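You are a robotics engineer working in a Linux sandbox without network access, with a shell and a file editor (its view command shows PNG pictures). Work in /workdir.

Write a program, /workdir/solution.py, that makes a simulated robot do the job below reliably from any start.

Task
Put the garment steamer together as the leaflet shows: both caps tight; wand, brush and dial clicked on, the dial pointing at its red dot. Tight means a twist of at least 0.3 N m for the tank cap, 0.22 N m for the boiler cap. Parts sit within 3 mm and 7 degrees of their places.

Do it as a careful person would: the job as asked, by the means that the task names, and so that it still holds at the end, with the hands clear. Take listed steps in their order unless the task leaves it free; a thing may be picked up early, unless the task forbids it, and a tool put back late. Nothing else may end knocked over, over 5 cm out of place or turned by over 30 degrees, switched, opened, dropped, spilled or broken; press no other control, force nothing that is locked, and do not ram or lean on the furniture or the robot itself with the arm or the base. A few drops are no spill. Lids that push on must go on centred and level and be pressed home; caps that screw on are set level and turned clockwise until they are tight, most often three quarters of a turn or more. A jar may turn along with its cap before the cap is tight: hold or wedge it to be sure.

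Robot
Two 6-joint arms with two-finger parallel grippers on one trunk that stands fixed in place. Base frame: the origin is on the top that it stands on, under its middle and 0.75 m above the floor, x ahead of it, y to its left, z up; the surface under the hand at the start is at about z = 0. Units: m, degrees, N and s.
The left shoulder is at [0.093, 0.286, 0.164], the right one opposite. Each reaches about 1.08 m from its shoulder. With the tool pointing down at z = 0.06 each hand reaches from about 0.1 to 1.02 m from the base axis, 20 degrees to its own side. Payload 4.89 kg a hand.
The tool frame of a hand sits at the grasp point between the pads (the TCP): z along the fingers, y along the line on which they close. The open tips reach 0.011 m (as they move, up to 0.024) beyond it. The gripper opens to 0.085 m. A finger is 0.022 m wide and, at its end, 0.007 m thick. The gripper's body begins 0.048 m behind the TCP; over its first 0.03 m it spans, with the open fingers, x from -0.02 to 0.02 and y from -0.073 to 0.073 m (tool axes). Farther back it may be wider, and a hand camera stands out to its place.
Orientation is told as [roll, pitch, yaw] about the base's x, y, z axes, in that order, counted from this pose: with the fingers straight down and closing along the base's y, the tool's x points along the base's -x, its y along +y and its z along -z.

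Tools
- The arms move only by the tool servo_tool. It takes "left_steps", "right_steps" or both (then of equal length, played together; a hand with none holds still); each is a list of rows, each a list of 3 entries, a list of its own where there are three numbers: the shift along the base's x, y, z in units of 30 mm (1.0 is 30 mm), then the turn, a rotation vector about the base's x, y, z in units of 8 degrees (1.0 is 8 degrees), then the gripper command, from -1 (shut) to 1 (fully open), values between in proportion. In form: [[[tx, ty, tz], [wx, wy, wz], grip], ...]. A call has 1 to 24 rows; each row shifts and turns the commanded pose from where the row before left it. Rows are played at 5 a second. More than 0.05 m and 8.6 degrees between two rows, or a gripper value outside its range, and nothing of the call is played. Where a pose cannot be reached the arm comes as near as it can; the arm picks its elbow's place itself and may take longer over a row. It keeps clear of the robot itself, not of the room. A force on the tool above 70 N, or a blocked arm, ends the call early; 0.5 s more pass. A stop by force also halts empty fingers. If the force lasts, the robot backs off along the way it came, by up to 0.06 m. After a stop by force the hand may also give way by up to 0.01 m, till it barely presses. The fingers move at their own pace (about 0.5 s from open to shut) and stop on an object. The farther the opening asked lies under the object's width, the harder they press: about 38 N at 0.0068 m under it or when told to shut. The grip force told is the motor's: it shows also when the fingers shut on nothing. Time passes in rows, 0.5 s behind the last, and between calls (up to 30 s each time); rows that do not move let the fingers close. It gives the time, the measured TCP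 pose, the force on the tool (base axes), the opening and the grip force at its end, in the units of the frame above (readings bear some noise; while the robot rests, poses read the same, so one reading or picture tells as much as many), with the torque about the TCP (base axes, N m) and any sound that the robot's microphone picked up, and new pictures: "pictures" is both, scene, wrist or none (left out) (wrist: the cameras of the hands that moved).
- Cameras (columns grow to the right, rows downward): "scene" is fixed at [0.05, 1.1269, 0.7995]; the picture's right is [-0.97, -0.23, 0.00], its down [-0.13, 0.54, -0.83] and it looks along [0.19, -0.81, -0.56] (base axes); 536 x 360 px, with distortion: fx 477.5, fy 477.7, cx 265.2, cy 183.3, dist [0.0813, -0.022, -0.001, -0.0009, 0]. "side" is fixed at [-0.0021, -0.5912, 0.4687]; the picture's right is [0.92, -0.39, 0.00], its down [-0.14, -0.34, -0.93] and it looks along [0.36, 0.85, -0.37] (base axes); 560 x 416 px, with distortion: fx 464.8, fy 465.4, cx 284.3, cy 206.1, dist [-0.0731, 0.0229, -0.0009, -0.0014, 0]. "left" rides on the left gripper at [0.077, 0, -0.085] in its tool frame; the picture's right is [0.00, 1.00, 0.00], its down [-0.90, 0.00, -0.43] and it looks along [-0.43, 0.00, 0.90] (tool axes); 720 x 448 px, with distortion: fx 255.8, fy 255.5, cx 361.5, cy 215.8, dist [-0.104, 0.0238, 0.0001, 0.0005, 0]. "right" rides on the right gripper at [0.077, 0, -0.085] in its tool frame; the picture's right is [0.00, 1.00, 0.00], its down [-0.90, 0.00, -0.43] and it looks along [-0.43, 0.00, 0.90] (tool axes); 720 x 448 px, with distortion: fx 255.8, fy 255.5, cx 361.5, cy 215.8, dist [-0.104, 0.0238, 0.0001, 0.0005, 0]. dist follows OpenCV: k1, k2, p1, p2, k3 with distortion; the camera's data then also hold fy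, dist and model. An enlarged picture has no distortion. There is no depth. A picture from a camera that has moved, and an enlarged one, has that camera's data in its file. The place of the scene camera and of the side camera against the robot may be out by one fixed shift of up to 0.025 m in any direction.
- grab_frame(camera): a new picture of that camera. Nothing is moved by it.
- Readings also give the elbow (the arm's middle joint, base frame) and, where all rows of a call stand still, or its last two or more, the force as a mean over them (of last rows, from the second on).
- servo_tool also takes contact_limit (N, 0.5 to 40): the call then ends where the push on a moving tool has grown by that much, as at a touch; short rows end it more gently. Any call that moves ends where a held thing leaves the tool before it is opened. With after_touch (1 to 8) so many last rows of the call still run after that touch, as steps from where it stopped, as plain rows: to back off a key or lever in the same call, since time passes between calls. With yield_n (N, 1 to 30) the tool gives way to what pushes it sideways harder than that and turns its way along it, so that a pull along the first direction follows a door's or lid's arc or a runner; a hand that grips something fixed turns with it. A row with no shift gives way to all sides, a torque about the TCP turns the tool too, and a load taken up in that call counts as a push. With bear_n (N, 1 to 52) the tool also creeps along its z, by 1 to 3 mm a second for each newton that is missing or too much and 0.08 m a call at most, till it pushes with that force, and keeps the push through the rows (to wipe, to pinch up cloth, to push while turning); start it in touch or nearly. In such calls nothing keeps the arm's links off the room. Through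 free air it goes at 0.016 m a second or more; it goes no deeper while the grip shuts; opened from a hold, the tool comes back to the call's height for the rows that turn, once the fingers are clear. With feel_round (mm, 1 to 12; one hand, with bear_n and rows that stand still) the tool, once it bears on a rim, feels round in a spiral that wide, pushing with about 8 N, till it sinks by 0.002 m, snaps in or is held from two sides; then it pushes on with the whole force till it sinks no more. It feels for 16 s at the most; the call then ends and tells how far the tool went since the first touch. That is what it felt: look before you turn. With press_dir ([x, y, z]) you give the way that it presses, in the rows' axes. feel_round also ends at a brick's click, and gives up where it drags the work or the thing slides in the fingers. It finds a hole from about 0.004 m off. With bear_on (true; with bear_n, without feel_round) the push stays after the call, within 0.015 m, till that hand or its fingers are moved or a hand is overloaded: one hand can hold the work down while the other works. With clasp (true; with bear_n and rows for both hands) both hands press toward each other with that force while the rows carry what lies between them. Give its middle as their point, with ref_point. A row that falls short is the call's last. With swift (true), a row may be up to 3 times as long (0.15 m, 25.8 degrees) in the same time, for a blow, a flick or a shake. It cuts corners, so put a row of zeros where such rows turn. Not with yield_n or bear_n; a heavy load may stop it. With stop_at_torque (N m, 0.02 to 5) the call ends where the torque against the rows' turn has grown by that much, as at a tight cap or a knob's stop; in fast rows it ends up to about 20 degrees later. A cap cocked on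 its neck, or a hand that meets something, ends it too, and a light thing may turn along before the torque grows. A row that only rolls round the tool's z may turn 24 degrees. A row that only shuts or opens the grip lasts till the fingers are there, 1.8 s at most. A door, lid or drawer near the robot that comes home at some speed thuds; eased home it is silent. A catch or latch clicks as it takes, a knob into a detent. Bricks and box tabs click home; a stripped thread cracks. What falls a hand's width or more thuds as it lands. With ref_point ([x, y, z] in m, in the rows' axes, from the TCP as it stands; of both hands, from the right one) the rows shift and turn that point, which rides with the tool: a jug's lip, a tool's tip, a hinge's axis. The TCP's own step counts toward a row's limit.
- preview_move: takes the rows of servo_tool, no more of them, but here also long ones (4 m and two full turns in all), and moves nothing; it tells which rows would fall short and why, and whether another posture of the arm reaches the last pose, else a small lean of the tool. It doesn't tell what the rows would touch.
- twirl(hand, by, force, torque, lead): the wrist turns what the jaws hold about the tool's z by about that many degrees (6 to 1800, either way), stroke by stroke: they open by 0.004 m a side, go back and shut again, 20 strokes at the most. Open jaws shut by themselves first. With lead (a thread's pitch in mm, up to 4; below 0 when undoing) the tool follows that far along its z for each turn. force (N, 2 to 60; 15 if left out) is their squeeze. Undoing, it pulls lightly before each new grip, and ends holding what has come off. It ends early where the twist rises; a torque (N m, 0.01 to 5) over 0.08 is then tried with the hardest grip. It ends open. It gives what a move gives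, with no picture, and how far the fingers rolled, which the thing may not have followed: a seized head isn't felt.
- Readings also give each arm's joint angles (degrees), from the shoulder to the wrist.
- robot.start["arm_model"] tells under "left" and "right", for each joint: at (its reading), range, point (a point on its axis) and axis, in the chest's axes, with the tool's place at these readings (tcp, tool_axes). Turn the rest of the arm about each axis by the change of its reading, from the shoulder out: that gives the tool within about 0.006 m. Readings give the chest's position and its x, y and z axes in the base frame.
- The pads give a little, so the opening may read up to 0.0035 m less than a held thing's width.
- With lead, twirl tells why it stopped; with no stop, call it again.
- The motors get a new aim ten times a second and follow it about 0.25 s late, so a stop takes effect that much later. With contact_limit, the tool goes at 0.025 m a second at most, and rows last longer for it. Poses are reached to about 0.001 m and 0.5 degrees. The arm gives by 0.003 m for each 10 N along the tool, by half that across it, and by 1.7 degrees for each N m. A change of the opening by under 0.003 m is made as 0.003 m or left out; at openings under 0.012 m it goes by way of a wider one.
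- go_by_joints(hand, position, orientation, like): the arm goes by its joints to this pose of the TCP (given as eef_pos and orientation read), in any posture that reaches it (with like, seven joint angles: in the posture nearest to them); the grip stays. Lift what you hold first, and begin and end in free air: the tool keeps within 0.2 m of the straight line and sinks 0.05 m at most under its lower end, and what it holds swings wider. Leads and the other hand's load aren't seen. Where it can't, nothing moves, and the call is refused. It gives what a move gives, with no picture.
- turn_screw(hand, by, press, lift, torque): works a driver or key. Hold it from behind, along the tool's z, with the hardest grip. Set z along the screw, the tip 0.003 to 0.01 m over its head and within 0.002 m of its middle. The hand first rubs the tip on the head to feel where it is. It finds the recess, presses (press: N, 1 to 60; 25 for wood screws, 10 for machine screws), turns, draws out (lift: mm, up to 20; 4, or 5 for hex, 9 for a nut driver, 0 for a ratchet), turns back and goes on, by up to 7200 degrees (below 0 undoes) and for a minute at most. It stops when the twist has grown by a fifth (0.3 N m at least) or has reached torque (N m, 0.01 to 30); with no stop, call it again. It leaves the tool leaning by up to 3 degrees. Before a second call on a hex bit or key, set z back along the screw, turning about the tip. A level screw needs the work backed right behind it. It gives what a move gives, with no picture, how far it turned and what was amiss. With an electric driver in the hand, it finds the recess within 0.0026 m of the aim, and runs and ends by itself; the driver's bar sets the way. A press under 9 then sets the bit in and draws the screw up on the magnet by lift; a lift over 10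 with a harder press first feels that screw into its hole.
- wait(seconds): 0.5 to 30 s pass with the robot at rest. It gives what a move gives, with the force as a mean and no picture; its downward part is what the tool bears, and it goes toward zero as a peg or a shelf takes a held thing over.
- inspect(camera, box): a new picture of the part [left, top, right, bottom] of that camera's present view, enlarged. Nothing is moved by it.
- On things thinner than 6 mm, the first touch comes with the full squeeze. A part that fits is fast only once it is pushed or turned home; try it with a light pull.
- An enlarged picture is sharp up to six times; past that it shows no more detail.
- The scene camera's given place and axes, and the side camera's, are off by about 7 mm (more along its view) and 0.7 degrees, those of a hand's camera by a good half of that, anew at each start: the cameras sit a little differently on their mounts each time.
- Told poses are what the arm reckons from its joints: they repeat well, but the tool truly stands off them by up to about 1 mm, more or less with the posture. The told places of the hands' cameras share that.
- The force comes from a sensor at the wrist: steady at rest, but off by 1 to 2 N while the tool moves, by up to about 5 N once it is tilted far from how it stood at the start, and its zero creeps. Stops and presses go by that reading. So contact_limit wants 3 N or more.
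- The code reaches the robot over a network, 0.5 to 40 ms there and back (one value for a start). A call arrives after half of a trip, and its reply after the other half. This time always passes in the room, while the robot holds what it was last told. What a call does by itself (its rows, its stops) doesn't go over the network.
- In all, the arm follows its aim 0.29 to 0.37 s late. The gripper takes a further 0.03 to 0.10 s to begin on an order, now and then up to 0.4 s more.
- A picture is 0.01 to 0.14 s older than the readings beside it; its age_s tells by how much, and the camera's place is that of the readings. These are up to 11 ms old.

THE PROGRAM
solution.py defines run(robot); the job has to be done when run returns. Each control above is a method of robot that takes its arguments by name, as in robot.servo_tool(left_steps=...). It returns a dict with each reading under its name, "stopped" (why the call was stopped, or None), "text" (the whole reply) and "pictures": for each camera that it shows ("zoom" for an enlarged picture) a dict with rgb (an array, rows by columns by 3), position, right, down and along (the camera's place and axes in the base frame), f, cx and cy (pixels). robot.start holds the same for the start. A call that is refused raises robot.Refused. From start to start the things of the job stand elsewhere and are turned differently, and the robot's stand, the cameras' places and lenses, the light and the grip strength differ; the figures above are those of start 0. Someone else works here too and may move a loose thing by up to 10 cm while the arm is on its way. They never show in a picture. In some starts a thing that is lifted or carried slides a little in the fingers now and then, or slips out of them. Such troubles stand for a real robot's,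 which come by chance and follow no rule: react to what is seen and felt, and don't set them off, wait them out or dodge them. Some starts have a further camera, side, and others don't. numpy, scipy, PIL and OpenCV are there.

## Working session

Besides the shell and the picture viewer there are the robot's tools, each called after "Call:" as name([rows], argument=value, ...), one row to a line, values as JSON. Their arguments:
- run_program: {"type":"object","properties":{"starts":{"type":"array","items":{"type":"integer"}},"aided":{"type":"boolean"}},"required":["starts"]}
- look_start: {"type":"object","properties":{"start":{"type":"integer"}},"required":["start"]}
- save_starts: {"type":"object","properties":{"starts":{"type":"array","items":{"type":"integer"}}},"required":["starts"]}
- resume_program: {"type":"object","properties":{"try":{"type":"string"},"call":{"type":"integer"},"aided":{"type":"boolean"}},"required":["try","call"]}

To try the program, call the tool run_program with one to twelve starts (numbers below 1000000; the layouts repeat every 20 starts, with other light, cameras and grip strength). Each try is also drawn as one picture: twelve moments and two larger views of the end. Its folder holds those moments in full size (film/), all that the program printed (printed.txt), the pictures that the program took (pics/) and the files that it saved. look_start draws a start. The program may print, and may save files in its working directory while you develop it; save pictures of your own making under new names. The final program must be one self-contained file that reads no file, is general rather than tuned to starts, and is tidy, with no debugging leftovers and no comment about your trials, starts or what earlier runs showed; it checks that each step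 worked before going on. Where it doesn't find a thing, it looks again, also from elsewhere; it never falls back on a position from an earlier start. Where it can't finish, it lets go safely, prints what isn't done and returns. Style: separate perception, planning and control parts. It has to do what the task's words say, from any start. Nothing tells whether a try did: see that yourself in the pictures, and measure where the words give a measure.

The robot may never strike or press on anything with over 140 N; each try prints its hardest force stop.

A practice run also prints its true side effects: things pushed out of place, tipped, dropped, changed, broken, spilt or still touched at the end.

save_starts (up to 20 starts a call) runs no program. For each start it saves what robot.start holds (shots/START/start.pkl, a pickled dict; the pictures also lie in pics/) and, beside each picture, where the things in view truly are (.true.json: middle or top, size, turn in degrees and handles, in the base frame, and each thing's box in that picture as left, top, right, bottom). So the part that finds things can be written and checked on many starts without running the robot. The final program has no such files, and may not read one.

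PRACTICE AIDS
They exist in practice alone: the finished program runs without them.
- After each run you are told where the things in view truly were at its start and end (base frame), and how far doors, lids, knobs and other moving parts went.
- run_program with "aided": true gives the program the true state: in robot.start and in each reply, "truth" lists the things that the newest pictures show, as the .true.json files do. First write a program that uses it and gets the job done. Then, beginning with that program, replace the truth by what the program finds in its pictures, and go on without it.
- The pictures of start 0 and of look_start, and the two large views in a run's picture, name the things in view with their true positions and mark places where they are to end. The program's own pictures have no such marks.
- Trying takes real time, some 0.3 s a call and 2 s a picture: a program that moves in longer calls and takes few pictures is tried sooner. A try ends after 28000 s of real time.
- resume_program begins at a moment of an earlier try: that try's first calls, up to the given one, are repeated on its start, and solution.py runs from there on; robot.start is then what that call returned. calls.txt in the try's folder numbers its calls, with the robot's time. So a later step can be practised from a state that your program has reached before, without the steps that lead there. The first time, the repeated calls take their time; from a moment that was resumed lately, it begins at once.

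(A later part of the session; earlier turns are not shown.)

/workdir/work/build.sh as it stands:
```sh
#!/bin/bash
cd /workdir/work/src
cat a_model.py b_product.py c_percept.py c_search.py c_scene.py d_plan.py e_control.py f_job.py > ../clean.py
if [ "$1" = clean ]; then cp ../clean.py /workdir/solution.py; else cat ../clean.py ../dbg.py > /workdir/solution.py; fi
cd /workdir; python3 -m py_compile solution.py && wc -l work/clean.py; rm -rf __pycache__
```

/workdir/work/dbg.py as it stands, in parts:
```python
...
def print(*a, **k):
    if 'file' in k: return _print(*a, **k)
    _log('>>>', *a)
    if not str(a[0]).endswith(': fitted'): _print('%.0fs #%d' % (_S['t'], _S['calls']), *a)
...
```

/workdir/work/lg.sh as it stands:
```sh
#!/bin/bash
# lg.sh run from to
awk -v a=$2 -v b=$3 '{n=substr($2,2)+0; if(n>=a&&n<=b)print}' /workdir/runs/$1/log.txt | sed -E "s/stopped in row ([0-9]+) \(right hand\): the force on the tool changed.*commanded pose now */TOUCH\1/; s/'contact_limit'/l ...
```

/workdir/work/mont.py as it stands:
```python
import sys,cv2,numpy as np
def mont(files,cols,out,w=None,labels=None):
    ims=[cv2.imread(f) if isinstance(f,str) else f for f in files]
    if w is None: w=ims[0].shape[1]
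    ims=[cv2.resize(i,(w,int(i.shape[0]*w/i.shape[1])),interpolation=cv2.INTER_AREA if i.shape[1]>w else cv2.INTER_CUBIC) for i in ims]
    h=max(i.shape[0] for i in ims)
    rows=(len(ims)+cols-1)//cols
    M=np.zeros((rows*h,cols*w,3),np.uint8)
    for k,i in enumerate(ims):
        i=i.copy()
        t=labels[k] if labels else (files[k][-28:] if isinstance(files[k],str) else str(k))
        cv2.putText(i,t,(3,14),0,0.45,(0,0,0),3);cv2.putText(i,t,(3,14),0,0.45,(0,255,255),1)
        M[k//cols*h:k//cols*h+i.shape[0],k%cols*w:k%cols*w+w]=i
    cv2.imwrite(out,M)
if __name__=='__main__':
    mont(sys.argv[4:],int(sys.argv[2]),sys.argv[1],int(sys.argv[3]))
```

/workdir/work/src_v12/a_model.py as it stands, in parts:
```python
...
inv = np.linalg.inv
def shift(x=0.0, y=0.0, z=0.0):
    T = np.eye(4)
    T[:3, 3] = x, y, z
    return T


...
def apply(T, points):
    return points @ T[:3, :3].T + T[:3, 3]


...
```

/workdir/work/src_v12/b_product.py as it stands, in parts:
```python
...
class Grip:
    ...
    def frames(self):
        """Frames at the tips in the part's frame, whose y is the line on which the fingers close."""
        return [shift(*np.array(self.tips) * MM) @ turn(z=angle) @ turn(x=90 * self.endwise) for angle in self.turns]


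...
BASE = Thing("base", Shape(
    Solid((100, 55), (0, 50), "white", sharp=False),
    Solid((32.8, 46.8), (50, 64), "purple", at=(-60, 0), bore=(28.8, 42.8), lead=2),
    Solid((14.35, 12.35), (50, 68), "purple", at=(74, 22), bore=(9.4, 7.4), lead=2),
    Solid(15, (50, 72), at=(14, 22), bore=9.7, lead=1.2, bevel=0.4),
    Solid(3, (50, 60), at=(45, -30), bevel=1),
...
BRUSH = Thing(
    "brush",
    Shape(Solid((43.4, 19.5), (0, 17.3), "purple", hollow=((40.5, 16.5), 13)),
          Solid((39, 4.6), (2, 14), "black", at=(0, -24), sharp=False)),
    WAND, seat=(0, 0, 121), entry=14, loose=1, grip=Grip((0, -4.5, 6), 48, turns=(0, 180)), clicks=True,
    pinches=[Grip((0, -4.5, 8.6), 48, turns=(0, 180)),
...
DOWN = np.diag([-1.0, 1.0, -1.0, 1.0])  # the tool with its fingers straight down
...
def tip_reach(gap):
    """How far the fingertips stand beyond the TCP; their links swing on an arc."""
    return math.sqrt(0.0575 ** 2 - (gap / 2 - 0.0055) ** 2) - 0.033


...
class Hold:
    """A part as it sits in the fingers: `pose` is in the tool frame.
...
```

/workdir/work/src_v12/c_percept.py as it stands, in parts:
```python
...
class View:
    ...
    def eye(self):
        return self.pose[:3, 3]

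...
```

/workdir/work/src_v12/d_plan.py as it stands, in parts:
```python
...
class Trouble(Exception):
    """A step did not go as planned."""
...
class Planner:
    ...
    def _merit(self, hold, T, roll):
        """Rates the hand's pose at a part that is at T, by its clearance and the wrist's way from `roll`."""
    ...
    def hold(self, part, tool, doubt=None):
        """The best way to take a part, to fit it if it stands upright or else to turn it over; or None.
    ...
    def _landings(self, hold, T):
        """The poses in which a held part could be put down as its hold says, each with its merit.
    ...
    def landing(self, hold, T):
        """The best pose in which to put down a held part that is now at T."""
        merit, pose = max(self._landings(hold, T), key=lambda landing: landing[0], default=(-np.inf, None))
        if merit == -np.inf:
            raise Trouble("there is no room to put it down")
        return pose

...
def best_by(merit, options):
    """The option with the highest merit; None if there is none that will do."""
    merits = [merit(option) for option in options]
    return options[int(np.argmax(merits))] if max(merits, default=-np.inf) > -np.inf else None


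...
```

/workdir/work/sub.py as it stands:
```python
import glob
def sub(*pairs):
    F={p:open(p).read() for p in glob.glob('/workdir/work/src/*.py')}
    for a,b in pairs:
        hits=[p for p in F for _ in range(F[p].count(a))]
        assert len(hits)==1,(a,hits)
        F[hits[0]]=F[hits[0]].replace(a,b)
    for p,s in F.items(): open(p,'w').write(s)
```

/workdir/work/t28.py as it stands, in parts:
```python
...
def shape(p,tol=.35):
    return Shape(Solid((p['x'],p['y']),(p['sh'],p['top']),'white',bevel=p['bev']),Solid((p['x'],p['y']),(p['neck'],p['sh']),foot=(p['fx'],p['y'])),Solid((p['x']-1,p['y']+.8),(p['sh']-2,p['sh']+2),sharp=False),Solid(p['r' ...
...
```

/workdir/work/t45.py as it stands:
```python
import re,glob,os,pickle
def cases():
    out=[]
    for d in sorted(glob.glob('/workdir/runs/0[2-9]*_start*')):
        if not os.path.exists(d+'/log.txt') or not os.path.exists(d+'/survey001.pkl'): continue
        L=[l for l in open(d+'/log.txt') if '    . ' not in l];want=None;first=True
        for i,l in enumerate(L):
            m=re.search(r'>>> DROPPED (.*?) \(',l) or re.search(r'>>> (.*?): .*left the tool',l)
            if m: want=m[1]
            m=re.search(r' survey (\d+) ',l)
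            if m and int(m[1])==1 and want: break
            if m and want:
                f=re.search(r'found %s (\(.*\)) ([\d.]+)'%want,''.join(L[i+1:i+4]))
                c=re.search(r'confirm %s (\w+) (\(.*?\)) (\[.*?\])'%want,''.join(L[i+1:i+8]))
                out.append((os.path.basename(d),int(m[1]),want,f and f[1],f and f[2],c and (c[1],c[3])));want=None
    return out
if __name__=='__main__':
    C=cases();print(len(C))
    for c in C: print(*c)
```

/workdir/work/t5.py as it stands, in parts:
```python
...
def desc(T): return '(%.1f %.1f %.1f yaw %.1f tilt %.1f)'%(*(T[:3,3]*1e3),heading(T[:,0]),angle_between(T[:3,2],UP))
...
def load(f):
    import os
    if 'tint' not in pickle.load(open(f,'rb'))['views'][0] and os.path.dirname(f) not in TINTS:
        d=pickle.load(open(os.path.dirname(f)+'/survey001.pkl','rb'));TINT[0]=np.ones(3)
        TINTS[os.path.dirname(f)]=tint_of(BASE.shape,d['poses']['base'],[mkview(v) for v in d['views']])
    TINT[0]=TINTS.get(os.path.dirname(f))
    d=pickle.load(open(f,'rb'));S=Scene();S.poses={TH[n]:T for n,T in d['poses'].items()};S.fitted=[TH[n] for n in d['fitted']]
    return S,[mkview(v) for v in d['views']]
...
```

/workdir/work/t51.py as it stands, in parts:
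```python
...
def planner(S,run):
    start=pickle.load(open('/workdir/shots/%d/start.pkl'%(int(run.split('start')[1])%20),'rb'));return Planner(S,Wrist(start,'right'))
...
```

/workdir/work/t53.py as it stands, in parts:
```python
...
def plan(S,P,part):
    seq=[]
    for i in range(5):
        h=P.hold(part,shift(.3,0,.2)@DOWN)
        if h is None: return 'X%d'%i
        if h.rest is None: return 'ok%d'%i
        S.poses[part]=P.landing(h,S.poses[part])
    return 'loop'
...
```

```bash
cd /workdir; grep -v '    \. ' runs/064_start133/log.txt | grep -E "find_base|calibrate|>>>|host|survey|load" | cut -c1-190 | head -50; cat work/t51.py | head -50; cat work/t49.py | head -60
```

```text
  22.4 #18 find_base True (195.7 82.8 0.0 yaw 172.5 tilt 0.0)
  38.7 #27 calibrate (194.7 83.3 0.0 yaw 172.5 tilt 0.0) ([0.5, 2.4, -7.2], [-0.1, -0.13, -0.13])
  38.7 #27 survey 1 missing: []
  98.3 #45 load brush 0.75 moved [0.5, 0.1, -0.4] rot [0.0, 5.5, -0.0] depth 11.0 (454.2 189.6 20.9 yaw -90.2 tilt 5.4) o5 
 129.0 #69 >>> DROPPED brush
 142.6 #82 survey 9 missing: []
 191.3 #95 >>> brush: it is not properly in the fingers
 208.7 #110 survey 12 missing: []
 267.6 #128 load brush 0.54 moved [-0.0, 0.3, -0.0] rot [0.0, 0.0, 0.0] depth 16.7 (454.6 103.0 37.9 yaw 120.0 tilt 179.9) o15 
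 302.5 #149 load brush 0.63 moved [-0.5, 0.8, 0.0] rot [0.0, 0.0, -0.0] depth 23.3 (441.0 101.5 63.9 yaw -30.1 tilt 90.2) o18 
 332.8 #166 load brush 0.58 moved [-12.9, -0.0, -0.0] rot [0.0, -38.4, 0.0] depth 49.9 (203.4 194.1 62.2 yaw -90.2 tilt 51.8) o21 
 361.6 #188 survey 23 missing: []
 421.1 #205 load brush 0.61 moved [-0.1, 0.6, 0.0] rot [-0.0, -0.0, 0.0] depth 23.0 (440.6 101.7 63.6 yaw 60.3 tilt 90.0) o26 
 450.6 #222 load brush 0.46 moved [-0.1, 0.2, -0.0] rot [0.0, -0.0, -0.0] depth 55.2 (203.9 182.1 64.5 yaw 89.9 tilt 90.2) o29 
 477.0 #238 load brush 0.65 moved [-2.6, 0.5, 1.0] rot [-0.0, -0.0, 0.0] depth 21.7 (451.4 94.6 21.3 yaw 150.2 tilt 0.2) o32 
 482.7 #242 >>> brush: not upright
 501.4 #257 load brush 0.7 moved [0.3, 1.0, -0.1] rot [0.0, -0.0, 0.2] depth 11.5 (450.5 96.0 25.3 yaw 150.3 tilt 0.1) o36 
 501.4 #257 >>> HELD UPRIGHT brush
 505.2 #260 load brush 0.73 moved [-0.1, 0.1, 0.0] rot [0.0, 0.0, -0.0] depth 11.5 (448.2 95.9 20.1 yaw 150.3 tilt 0.1) o37 
from t49 import *
from t34 import plan
def planner(S,run):
    start=pickle.load(open('/workdir/shots/%d/start.pkl'%(int(run.split('start')[1])%20),'rb'));return Planner(S,Wrist(start,'right'))
if __name__=='__main__':
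  S,V,part=setup('056_start107',29,'dial');P=planner(S,'056_start107')
  S.find_parts(V,part);T=S.poses[part];print(desc(T),desc(S.poses[BASE]),desc(inv(S.poses[BASE])@T));print(plan(S,P,part))
  for part in (DIAL,BOILER_CAP,TANK_CAP,BRUSH):
    keep=S.poses[part];S.origins.setdefault(part,keep)
    for i,rest in enumerate(part.rests[1:]):
      for xy,yaw in (((.42,.05),0),((.42,.05),70),((.2,-.02),130)):
        S.poses[part]=shift(*xy)@turn(z=yaw)@rest;print(part.name,i+1,xy,yaw,[s.split(' ->')[0] for s in plan(S,P,part)])
    S.poses[part]=keep
from t5 import *
from t45 import cases
import re
def setup(run,n,name):
    S,V=load('../runs/%s/survey%03d.pkl'%(run,n));S1,E=load('../runs/%s/survey001.pkl'%run);part=TH[name]
    txt=open('../runs/%s/log.txt'%run).read()
    for p in STEPS[:STEPS.index(part)+1]:
        m=re.search(r'confirm %s True \(([-\d.]+) ([-\d.]+) ([-\d.]+) yaw ([-\d.]+)'%p.name,txt);S.origins[p]=shift(*[float(m[i])*MM for i in(1,2,3)])@turn(z=float(m[4]))
    for v in V:v.compare(E)
    return S,V,part
if __name__=='__main__':
  k,K=int(sys.argv[1]),int(sys.argv[2])
  for run,n,name,old,sc,conf in cases()[k::K]:
    if len(sys.argv)>3 and not re.search(sys.argv[3],run+' '+name): continue
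    t=time.time();S,V,part=setup(run,n,name);S.find_parts(V,part);T=S.poses.get(part)
    same=T is not None and old and np.linalg.norm(np.array([float(x) for x in old[1:].split()[:3]])-T[:3,3]*1e3)<3
    print(run.replace('_start','_'),n,name[-6:],'same' if same else 'OLD %s NEW %s'%(old,T is not None and desc(T)),sc,T is not None and '%.2f nov %.2f'%(S._judge(part,T,V).score,novelty(apply(T,part.shape.skin),V)),'%.0fs'%(time.time()-t),flush=True)
```

```bash
cd /workdir/work; cat > p1.py <<'EOF'
from sub import sub
sub(('''        T, grip = self.scene.poses[part], part.grip
        holds = [Hold(part, grip, inv(frame @ DOWN @ shift(z=-tip_reach(grip.held_gap)))) for frame in grip.frames()]
''','''        T, grip = self.scene.poses[part], part.grip
'''),
('''        return best_by(merit, holds) or turning(pinch_holds(part, T)) or turning(pinch_holds(part, T, awkward=True))
''','''        return (best_by(merit, fitting_holds(part)) or turning(pinch_holds(part, T))
                or turning(pinch_holds(part, T, awkward=True)))
'''),
('''        """The best pose in which to put down a held part that is now at T."""
        merit, pose = max(self._landings(hold, T), key=lambda landing: landing[0], default=(-np.inf, None))
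        if merit == -np.inf:
            raise Trouble("there is no room to put it down")
        return pose
''','''        """The best pose in which to put down a held part that is now at T; if upright, so that it can be fitted."""
        ranked = sorted(self._landings(hold, T), key=lambda landing: -landing[0])
        poses = [pose for merit, pose in ranked if merit > -np.inf]
        if not poses:
            raise Trouble("there is no room to put it down")
        sequels = fitting_holds(hold.part) if hold.rights else []
        return next((pose for pose in poses if any(self._merit(later, pose, 0) > -np.inf for later in sequels)),
                    poses[0])
'''),
('''def pinch_holds(part, T, awkward=False):''','''def fitting_holds(part):
    """The holds from straight above, in which a part is fitted."""
    to_tcp = DOWN @ shift(z=-tip_reach(part.grip.held_gap))
    return [Hold(part, part.grip, inv(frame @ to_tcp)) for frame in part.grip.frames()]


def pinch_holds(part, T, awkward=False):'''))
EOF
python3 p1.py; ./build.sh; cat t5.py | head -40; cat t34.py | head -30; ls ../runs/064_start120 | head -30
```

```text
1876 work/clean.py
import pickle,sys,time
exec(open('/workdir/work/clean.py').read())
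sys.path.insert(0,'/workdir/work');import mont
TH={t.name:t for t in(BASE,*STEPS)}
def desc(T): return '(%.1f %.1f %.1f yaw %.1f tilt %.1f)'%(*(T[:3,3]*1e3),heading(T[:,0]),angle_between(T[:3,2],UP))
def overlay(shape,T,v,others=(),k=1.5):
    m=EdgeMatch(v,shape,T,others);im=cv2.resize(v.rgb[:,:,::-1],None,fx=k,fy=k)
    if len(m.points)<3:return im
    m.measure(T,0.35*MM);s=m.support().max(1)
    for u,g in zip(v.pixels(m.world),s): cv2.circle(im,tuple(np.round(((u+.5)*k-.5)*16).astype(int).tolist()),20,(0,int(255*g),int(255*(1-g))),-1,cv2.LINE_AA,4)
    return im
TINTS={};TINT=[np.ones(3)]
def mkview(v):
    P=v['pose'];return View(dict(rgb=cv2.imdecode(v['png'],1),f=v['focal'][0],fy=v['focal'][1],cx=v['centre'][0],cy=v['centre'][1],position=P[:3,3],right=P[:3,0],down=P[:3,1],along=P[:3,2]),np.eye(4),v.get('tint',TINT[0]),[(gripper(v['gap']),v['tool'])]+[(TH[n].shape,T) for n,T in v.get('held',[])])
def load(f):
    import os
    if 'tint' not in pickle.load(open(f,'rb'))['views'][0] and os.path.dirname(f) not in TINTS:
        d=pickle.load(open(os.path.dirname(f)+'/survey001.pkl','rb'));TINT[0]=np.ones(3)
        TINTS[os.path.dirname(f)]=tint_of(BASE.shape,d['poses']['base'],[mkview(v) for v in d['views']])
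    TINT[0]=TINTS.get(os.path.dirname(f))
    d=pickle.load(open(f,'rb'));S=Scene();S.poses={TH[n]:T for n,T in d['poses'].items()};S.fitted=[TH[n] for n in d['fitted']]
    return S,[mkview(v) for v in d['views']]
if __name__=='__main__':
    S,V=load(sys.argv[1]);part=TH[sys.argv[2]];t=time.time()
    P=Planes(V,1.5)
    for c in P.candidates(part,shift(z=3*MM),4):
        sc,T=measure(part.shape,c,V,S.bodies(part),(3,3,3,1,1,3),3);print(desc(c),desc(T),np.round(sc,2),round(time.time()-t,1))
from t5 import *
import re,glob
def case(run,part,n=None):
    d='../runs/'+run;txt=open(d+'/log.txt').read()
    start=pickle.load(open('/workdir/shots/%d/start.pkl'%(int(run.split('start')[1])%20),'rb'));W=Wrist(start,'right')
    n=n or int(re.findall(r'confirm %s True .*? o(\d+)'%part.name,txt)[-1]);S,V=load(d+'/c%03d.pkl'%n);S.confirm(part,V)
    for p in STEPS[:STEPS.index(part)+1]:
        m=re.search(r'confirm %s True \(([-\d.]+) ([-\d.]+) ([-\d.]+) yaw ([-\d.]+)'%p.name,txt);S.origins[p]=shift(*[float(m[i])*MM for i in(1,2,3)])@turn(z=float(m[4]))
    return S,V,Planner(S,W),W
def report(S,P,W,part):
    T=S.poses[part]
    for h in pinch_holds(part,T):
        tool=h.tool_at(T);m=P._merit(h,T,0);g=h.grip.open_gap
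        pts=apply(tool,gripper(g).skin);cam=apply(tool,CAMERA_BODY.skin)
        print(h.grip.tips,'lean %2.0f'%(180-tilt(tool)),'roll %4.0f'%W.roll(tool),'rest',None if h.rest is None else h.rest[2,:3].round(1),'depth %.0f'%(h.depth*1e3),'fingers %.1f cam %.1f joints %.1f'%(P._room(pts,part)*1e3,P._room(cam,part)*1e3,(P._room(W.joints(tool),None)-W.RADIUS)*1e3),'x %.0f'%(W.joints(tool)[:,0].min()*1e3),'merit %.1f'%m,m>-np.inf and P._leads_on(h,T))
if __name__=='__main__':
    ims=[]
    for run in ('039_start120','039_start127'):
        S,V,P,W=case(run,WAND);print(run,desc(S.poses[WAND]));report(S,P,W,WAND);ims.append(overlay(WAND.shape,S.poses[WAND],V[-1],[],1))
    cv2.imwrite('/tmp/m.png',np.concatenate(ims,1))

def plan(S,P,part):
    seq=[]
    for i in range(4):
        h=P.hold(part,shift(.3,0,.2)@DOWN)
        if h is None: seq.append('X');break
        tag='%s l%.0f d%.0f'%(h.grip.tips,180-tilt(h.tool_at(S.poses[part])),h.depth*1e3)
        if h.rest is None: seq.append(tag+' fit');break
        L=P.landing(h,S.poses[part]);seq.append(tag+' -> '+desc(L));S.poses[part]=L
    return seq
c002.pkl
c003.pkl
c004.pkl
c006.pkl
c007.pkl
c008.pkl
c010.pkl
c011.pkl
c012.pkl
c014.pkl
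c015.pkl
c016.pkl
c018.pkl
c019.pkl
c020.pkl
c022.pkl
c023.pkl
c024.pkl
calls.txt
film
film.png
log.txt
o002_brush.jpg
o004_brush.jpg
o005_held_brush.jpg
o006_brush.jpg
o008_brush.jpg
o009_held_brush.jpg
o010_brush.jpg
o012_brush.jpg
```

```bash
cd /workdir/work; cat > t57.py <<'EOF'
from t51 import *
S,V=load('../runs/064_start120/c002.pkl');P=planner(S,'064_start120');part=BRUSH
S.origins[part]=S.poses[part]
t=time.time();print(plan(S,P,part),time.time()-t)
EOF
python3 t57.py; timeout 500 python3 t51.py 2>&1 | cut -c1-230
```

```text
['(32, -4.5, 8.6) l27 d14 -> (450.0 185.5 0.0 yaw 180.0 tilt 0.0)', '(0, -4.5, 6) l0 d11 fit'] 1.4963691234588623
(233.8 134.8 14.9 yaw -89.5 tilt 90.0) (223.5 55.7 0.2 yaw -179.3 tilt 0.0) (-11.2 -78.9 14.7 yaw 89.8 tilt 90.0)
['(0, 0, 8) l18 d27 -> (295.3 -135.8 18.9 yaw 90.0 tilt 90.0)', '(0, 0, 8) l54 d15 -> (449.9 100.0 0.0 yaw -30.0 tilt 0.0)', '(0, 0, 6) l0 d11 fit']
dial 1 (0.42, 0.05) 0 ['(0, 0, 8) l45 d14', '(0, 0, 8) l9 d28', '(0, 0, 8) l54 d14', '(0, 0, 6) l0 d11 fit']
dial 1 (0.42, 0.05) 70 ['(0, 0, 8) l45 d14', '(0, 0, 8) l9 d28', '(0, 0, 8) l54 d14', '(0, 0, 6) l0 d11 fit']
dial 1 (0.2, -0.02) 130 ['(0, 0, 8) l9 d8', '(0, 0, 8) l45 d14', '(0, 0, 8) l9 d28', '(0, 0, 8) l54 d14']
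dial 2 (0.42, 0.05) 0 ['(0, 0, 8) l9 d28', '(0, 0, 8) l54 d15', '(0, 0, 6) l0 d11 fit']
dial 2 (0.42, 0.05) 70 ['(0, 0, 8) l9 d28', '(0, 0, 8) l54 d15', '(0, 0, 6) l0 d11 fit']
dial 2 (0.2, -0.02) 130 ['X']
dial 3 (0.42, 0.05) 0 ['(0, 0, 8) l9 d28', '(0, 0, 8) l54 d14', '(0, 0, 6) l0 d11 fit']
dial 3 (0.42, 0.05) 70 ['(0, 0, 8) l9 d28', '(0, 0, 8) l54 d14', '(0, 0, 6) l0 d11 fit']
dial 3 (0.2, -0.02) 130 ['X']
boiler cap 1 (0.42, 0.05) 0 ['(0, 0, 17.5) l36 d39', '(0, 0, 17.5) l18 d37', '(0, 0, 17.5) l36 d38', '(0, 0, 15) l0 d20 fit']
boiler cap 1 (0.42, 0.05) 70 ['(0, 0, 17.5) l36 d39', '(0, 0, 17.5) l18 d37', '(0, 0, 17.5) l36 d38', '(0, 0, 15) l0 d20 fit']
boiler cap 1 (0.2, -0.02) 130 ['(0, 0, 17.5) l9 d24', '(0, 0, 17.5) l54 d39', '(0, 0, 17.5) l18 d37', '(0, 0, 17.5) l36 d38']
boiler cap 2 (0.42, 0.05) 0 ['(0, 0, 17.5) l30 d25', '(0, 0, 17.5) l36 d38', '(0, 0, 15) l0 d20 fit']
boiler cap 2 (0.42, 0.05) 70 ['(0, 0, 17.5) l18 d37', '(0, 0, 17.5) l54 d37', '(0, 0, 15) l0 d20 fit']
boiler cap 2 (0.2, -0.02) 130 ['X']
boiler cap 3 (0.42, 0.05) 0 ['(0, 0, 17.5) l30 d25', '(0, 0, 17.5) l36 d38', '(0, 0, 15) l0 d20 fit']
boiler cap 3 (0.42, 0.05) 70 ['(0, 0, 17.5) l18 d37', '(0, 0, 17.5) l54 d37', '(0, 0, 15) l0 d20 fit']
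boiler cap 3 (0.2, -0.02) 130 ['X']
tank cap 1 (0.42, 0.05) 0 ['(0, 0, 15.5) l36 d34', '(0, 0, 15.5) l18 d39', '(0, 0, 15.5) l36 d35', '(0, 0, 11) l0 d20 fit']
tank cap 1 (0.42, 0.05) 70 ['(0, 0, 15.5) l36 d34', '(0, 0, 15.5) l18 d39', '(0, 0, 15.5) l36 d35', '(0, 0, 11) l0 d20 fit']
tank cap 1 (0.2, -0.02) 130 ['(0, 0, 15.5) l9 d19', '(0, 0, 15.5) l54 d36', '(0, 0, 15.5) l18 d39', '(0, 0, 15.5) l36 d35']
tank cap 2 (0.42, 0.05) 0 ['(0, 0, 15.5) l17 d26', '(0, 0, 15.5) l54 d33', '(0, 0, 11) l0 d20 fit']
tank cap 2 (0.42, 0.05) 70 ['(0, 0, 15.5) l18 d39', '(0, 0, 15.5) l36 d35', '(0, 0, 11) l0 d20 fit']
tank cap 2 (0.2, -0.02) 130 ['X']
tank cap 3 (0.42, 0.05) 0 ['(0, 0, 15.5) l17 d26', '(0, 0, 15.5) l54 d33', '(0, 0, 11) l0 d20 fit']
tank cap 3 (0.42, 0.05) 70 ['(0, 0, 15.5) l18 d39', '(0, 0, 15.5) l36 d35', '(0, 0, 11) l0 d20 fit']
tank cap 3 (0.2, -0.02) 130 ['X']
brush 1 (0.42, 0.05) 0 ['(0, -4.5, 8.6) l36 d21', '(0, -4.5, 8.6) l0 d55', '(0, -4.5, 8.6) l45 d23', '(0, -4.5, 6) l0 d11 fit']
brush 1 (0.42, 0.05) 70 ['(0, -4.5, 8.6) l36 d21', '(0, -4.5, 8.6) l0 d55', '(0, -4.5, 8.6) l45 d23', '(0, -4.5, 6) l0 d11 fit']
brush 1 (0.2, -0.02) 130 ['(32, -4.5, 8.6) l36 d15', '(0, -4.5, 8.6) l9 d56', '(0, -4.5, 8.6) l54 d21', '(0, -4.5, 6) l0 d11 fit']
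brush 2 (0.42, 0.05) 0 ['(0, -4.5, 8.6) l9 d56', '(0, -4.5, 8.6) l54 d21', '(0, -4.5, 6) l0 d11 fit']
brush 2 (0.42, 0.05) 70 ['(0, -4.5, 8.6) l9 d56', '(0, -4.5, 8.6) l54 d21', '(0, -4.5, 6) l0 d11 fit']
brush 2 (0.2, -0.02) 130 ['(-34, 0, 8.6) l9 d24', '(0, -4.5, 8.6) l54 d21', '(0, -4.5, 6) l0 d11 fit']
brush 3 (0.42, 0.05) 0 ['(-34, 0, 8.6) l36 d30', '(0, -4.5, 8.6) l54 d21', '(0, -4.5, 6) l0 d11 fit']
brush 3 (0.42, 0.05) 70 ['X']
brush 3 (0.2, -0.02) 130 ['X']
brush 4 (0.42, 0.05) 0 ['(0, -4.5, 8.6) l9 d56', '(0, -4.5, 8.6) l54 d21', '(0, -4.5, 6) l0 d11 fit']
brush 4 (0.42, 0.05) 70 ['(0, -4.5, 8.6) l9 d56', '(0, -4.5, 8.6) l54 d21', '(0, -4.5, 6) l0 d11 fit']
brush 4 (0.2, -0.02) 130 ['(34, 0, 8.6) l9 d24', '(0, -4.5, 8.6) l54 d21', '(0, -4.5, 6) l0 d11 fit']
brush 5 (0.42, 0.05) 0 ['X']
brush 5 (0.42, 0.05) 70 ['X']
brush 5 (0.2, -0.02) 130 ['X']
```

View /workdir/runs/064_start133/film.png

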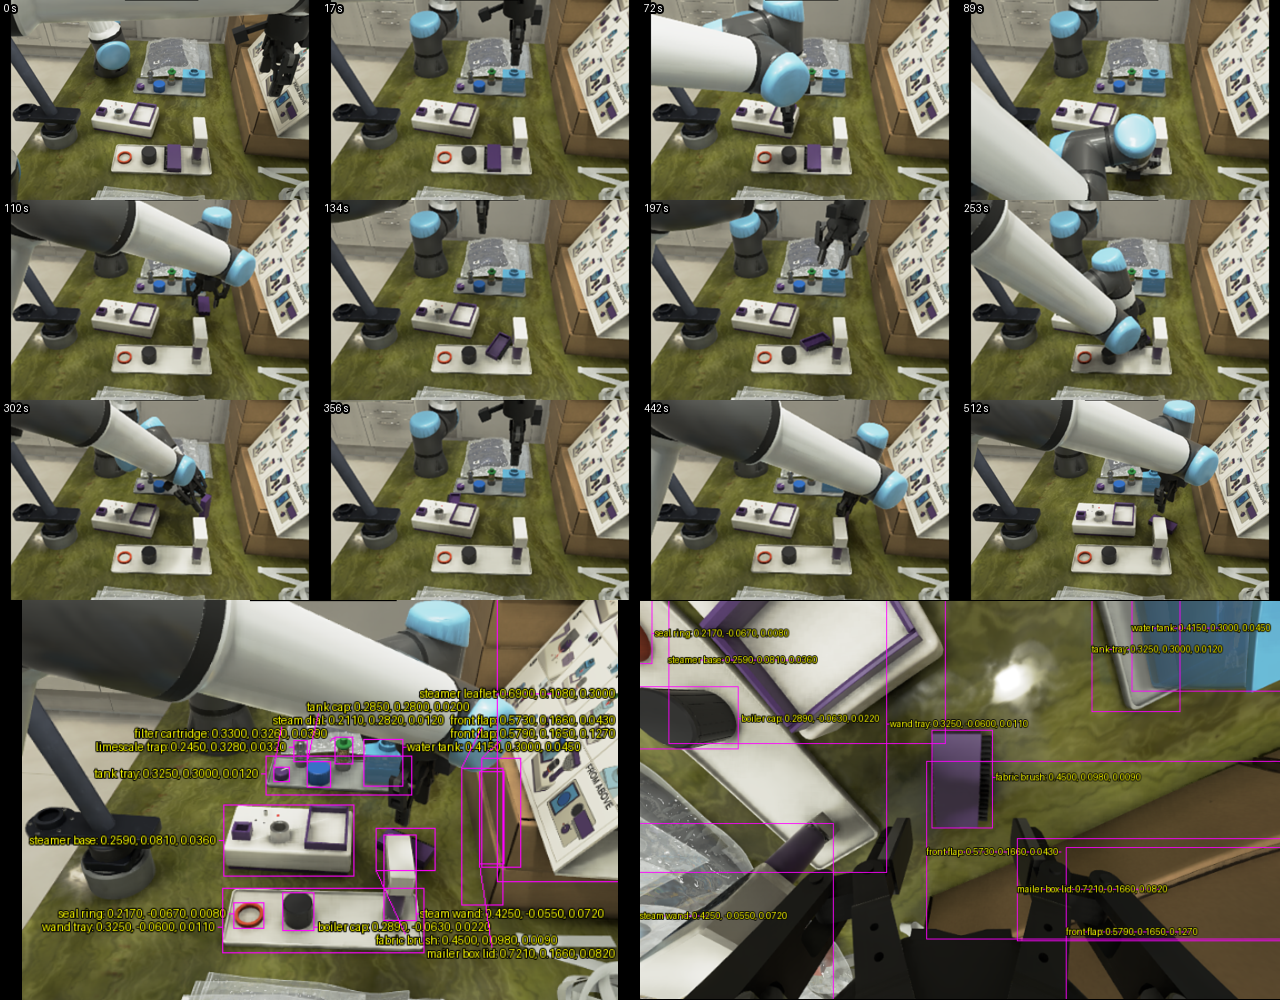

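```bash
cd /workdir; work/lg.sh runs/064_start133 222 246 210
```

```text
awk: fatal: cannot open file `/workdir/runs/runs/064_start133/log.txt' for reading: No such file or directory
```

```bash
cd /workdir; work/lg.sh 064_start133 222 246 210
```

```text
 450.6 #222 load brush 0.46 moved [-0.1,0.2,-0.0] rot [0.0,-0.0,-0.0] depth 55.2 (203.9 182.1 64.5 yaw 89.9 tilt 90.2) o29 
 452.1 #223 . servo 1 [199.5,191.2,66.9] [0.0,9.1,89.9] F [-0.5,0.4,0.2] Tz 0.0 gap 48.3 33.4 
 453.9 #224 . servo 7 {lim: 4} [199.6,191.4,55.7] [0.0,9.1,89.9] F [-0.2,0.5,0.4] Tz -0.01 gap 48.3 33.9 TOUCH6l
 455.0 #225 . servo 1 [199.6,191.4,55.6] [0.0,9.1,89.9] F [-0.4,0.6,-0.1] Tz 0.0 gap 59.6 0.0 
 456.9 #226 . servo 6 [199.6,202.3,124.8] [0.0,9.1,89.9] F [0.2,1.0,0.7] Tz -0.01 gap 59.6 0.1 
 456.9 #226 hold brush (204.6 181.4 43.4 yaw -118.9 tilt 90.0) lean 54 rest 0 depth 21 1s
 458.7 #227 . servo 1 [199.6,201.9,142.0] [0.0,9.1,89.9] F [-0.3,0.8,0.2] Tz -0.02 gap 59.6 0.1 
 459.9 #228 . servo 2 [200.8,246.6,142.2] [0.1,0.3,89.9] F [0.0,0.7,0.8] Tz -0.02 gap 59.6 0.0 
 459.9 #229 confirm brush True (203.7 182.8 43.4 yaw -118.9 tilt 90.0) [0.83] o30 
 459.9 #229 hold brush (203.7 182.8 43.4 yaw -118.9 tilt 90.0) lean 54 rest 0 depth 21 1s
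 463.7 #230 . servo 8 [199.7,234.8,142.0] [-0.1,53.4,90.4] F [-1.0,1.4,-0.8] Tz 0.07 gap 59.6 0.1 
 464.9 #231 . servo 2 [199.7,234.3,75.5] [-0.1,53.8,90.3] F [-0.9,2.1,-0.4] Tz 0.05 gap 59.6 0.2 
 464.9 #232 confirm brush True (204.2 182.6 47.0 yaw -118.8 tilt 90.0) [0.8,0.59] o31 
 467.9 #233 . servo 7 {lim: 6} [200.6,208.3,60.4] [0.0,53.8,90.3] F [-0.9,1.7,-0.5] Tz 0.07 gap 59.6 0.1 
 469.1 #234 . servo 1 [200.7,208.5,60.1] [0.0,53.8,90.4] F [-1.0,1.8,1.8] Tz 0.1 gap 48.1 33.7 
 471.0 #235 . servo 6 {lim: 10} [200.7,208.1,84.9] [0.0,53.7,90.3] F [-1.0,2.0,-0.6] Tz 0.07 gap 48.1 33.7 
 475.9 #236 . servo 20 [439.6,105.3,85.0] [-0.3,-36.6,-29.6] F [-0.5,1.8,0.3] Tz -0.15 gap 48.1 33.5 
 477.0 #237 . servo 2 [439.6,105.9,46.5] [0.2,-36.3,-29.9] F [-1.2,2.2,0.7] Tz -0.16 gap 48.1 33.4 
 477.0 #238 load brush 0.65 moved [-2.6,0.5,1.0] rot [-0.0,-0.0,0.0] depth 21.7 (451.4 94.6 21.3 yaw 150.2 tilt 0.2) o32 
 478.3 #239 . servo 1 [437.0,106.8,37.6] [0.1,-36.3,-29.9] F [-0.7,2.4,0.2] Tz -0.17 gap 48.1 34.0 
 480.1 #240 . servo 7 {lim: 4} [436.8,107.2,25.8] [0.0,-36.3,-29.8] F [-0.3,2.3,1.3] Tz -0.16 gap 48.1 34.0 TOUCH6l
 481.2 #241 . servo 1 [436.9,107.2,25.7] [0.1,-36.3,-29.8] F [-0.5,2.3,0.4] Tz -0.17 gap 58.8 0.0 
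 482.7 #242 . servo 4 [418.3,117.6,54.3] [0.1,-36.3,-29.8] F [-0.9,1.8,0.2] Tz -0.14 gap 58.8 0.0 
 482.7 #242 >>> brush: not upright
 485.2 #243 . servo 9 {lim: 10} [397.8,129.4,87.4] [0.1,-36.3,-29.8] F [-0.9,2.3,0.1] Tz -0.17 gap 58.8 0.0 
 487.3 #244 . servo 6 [459.6,71.7,87.7] [0.0,0.1,-30.0] F [0.1,0.7,0.8] Tz -0.01 gap 58.8 0.0 
 488.2 #245 . servo 1 [459.3,71.5,73.0] [0.0,0.1,-30.0] F [0.1,0.6,1.4] Tz -0.01 gap 58.8 0.0 
 488.2 #246 confirm brush True (450.8 95.3 0.6 yaw 150.3 tilt 0.0) [0.71] o33 
 488.2 #246 face brush (450.8 95.3 0.6 yaw 150.3 tilt 0.0) c34 contrast 0.81 back 0.38
```

```bash
cd /workdir/work; ls ../runs/064_start133/pics | tail -12; ls ../runs/064_start133/*.pkl | tail -8; cat > t58.py <<'EOF'
from t5 import *
import glob,json
d='../runs/064_start133/'
S,V=load(sorted(glob.glob(d+'c0*.pkl'))[-1]);B=S.poses[BASE];print(desc(B))
ims=[]
for f in sorted(glob.glob(d+'pics/*_right.png'))[-12:]:
    j=json.load(open(f[:-4]+'.json'));im=cv2.imread(f)
    P=np.eye(4);P[:3,:4]=np.c_[j['right'],j['down'],j['along'],j['position']]
    q=apply(inv(P),apply(B,BASE.shape.skin));ok=q[:,2]>0.02;q=q[ok]
    u=q[:,:2]/q[:,2:]*j['f']+[j['cx'],j['cy']]
    for x,y in u[::3]:
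        if abs(x)<2000 and abs(y)<2000: cv2.circle(im,(int(x),int(y)),1,(0,0,255),-1)
    cv2.putText(im,f.split('/')[-1],(5,20),0,.7,(0,255,255),2);ims.append(cv2.resize(im,(480,300)))
while len(ims)%3: ims.append(ims[0]*0)
cv2.imwrite('/tmp/m.png',np.concatenate([np.concatenate(ims[i:i+3],1) for i in range(0,len(ims),3)]))
EOF
python3 t58.py
```

```text
263_zoom.json
263_zoom.png
270_zoom.json
270_zoom.png
278_zoom.json
278_zoom.png
281_zoom.json
281_zoom.png
290_zoom.json
290_zoom.png
293_zoom.json
293_zoom.png
../runs/064_start133/c031.pkl
../runs/064_start133/c033.pkl
../runs/064_start133/c034.pkl
../runs/064_start133/c035.pkl
../runs/064_start133/survey001.pkl
../runs/064_start133/survey009.pkl
../runs/064_start133/survey012.pkl
../runs/064_start133/survey023.pkl
(194.7 83.3 0.0 yaw 172.5 tilt 0.0)
```

```bash
cd /workdir/work; ls ../runs/064_start133/pics/*.png | tail -14; ls ../runs/064_start133/film; python3 mont.py /tmp/m.png 3 520 ../runs/064_start133/o02[6-9]*.jpg ../runs/064_start133/o03*.jpg; ls ../runs/064_start133/o02[6-9]*.jpg ../runs/064_start133/o03*.jpg
```

```text
../runs/064_start133/pics/216_zoom.png
../runs/064_start133/pics/220_zoom.png
../runs/064_start133/pics/223_zoom.png
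../runs/064_start133/pics/235_zoom.png
../runs/064_start133/pics/242_zoom.png
../runs/064_start133/pics/245_zoom.png
../runs/064_start133/pics/253_zoom.png
../runs/064_start133/pics/260_zoom.png
../runs/064_start133/pics/263_zoom.png
../runs/064_start133/pics/270_zoom.png
../runs/064_start133/pics/278_zoom.png
../runs/064_start133/pics/281_zoom.png
../runs/064_start133/pics/290_zoom.png
../runs/064_start133/pics/293_zoom.png
00_0s.png
01_17s.png
02_72s.png
03_89s.png
04_110s.png
05_134s.png
06_197s.png
07_253s.png
08_302s.png
09_356s.png
10_442s.png
11_512s.png
../runs/064_start133/o026_held_brush.jpg
../runs/064_start133/o027_brush.jpg
../runs/064_start133/o028_brush.jpg
../runs/064_start133/o029_held_brush.jpg
../runs/064_start133/o030_brush.jpg
../runs/064_start133/o031_brush.jpg
../runs/064_start133/o032_held_brush.jpg
../runs/064_start133/o033_brush.jpg
../runs/064_start133/o035_brush.jpg
../runs/064_start133/o036_held_brush.jpg
../runs/064_start133/o037_held_brush.jpg
```

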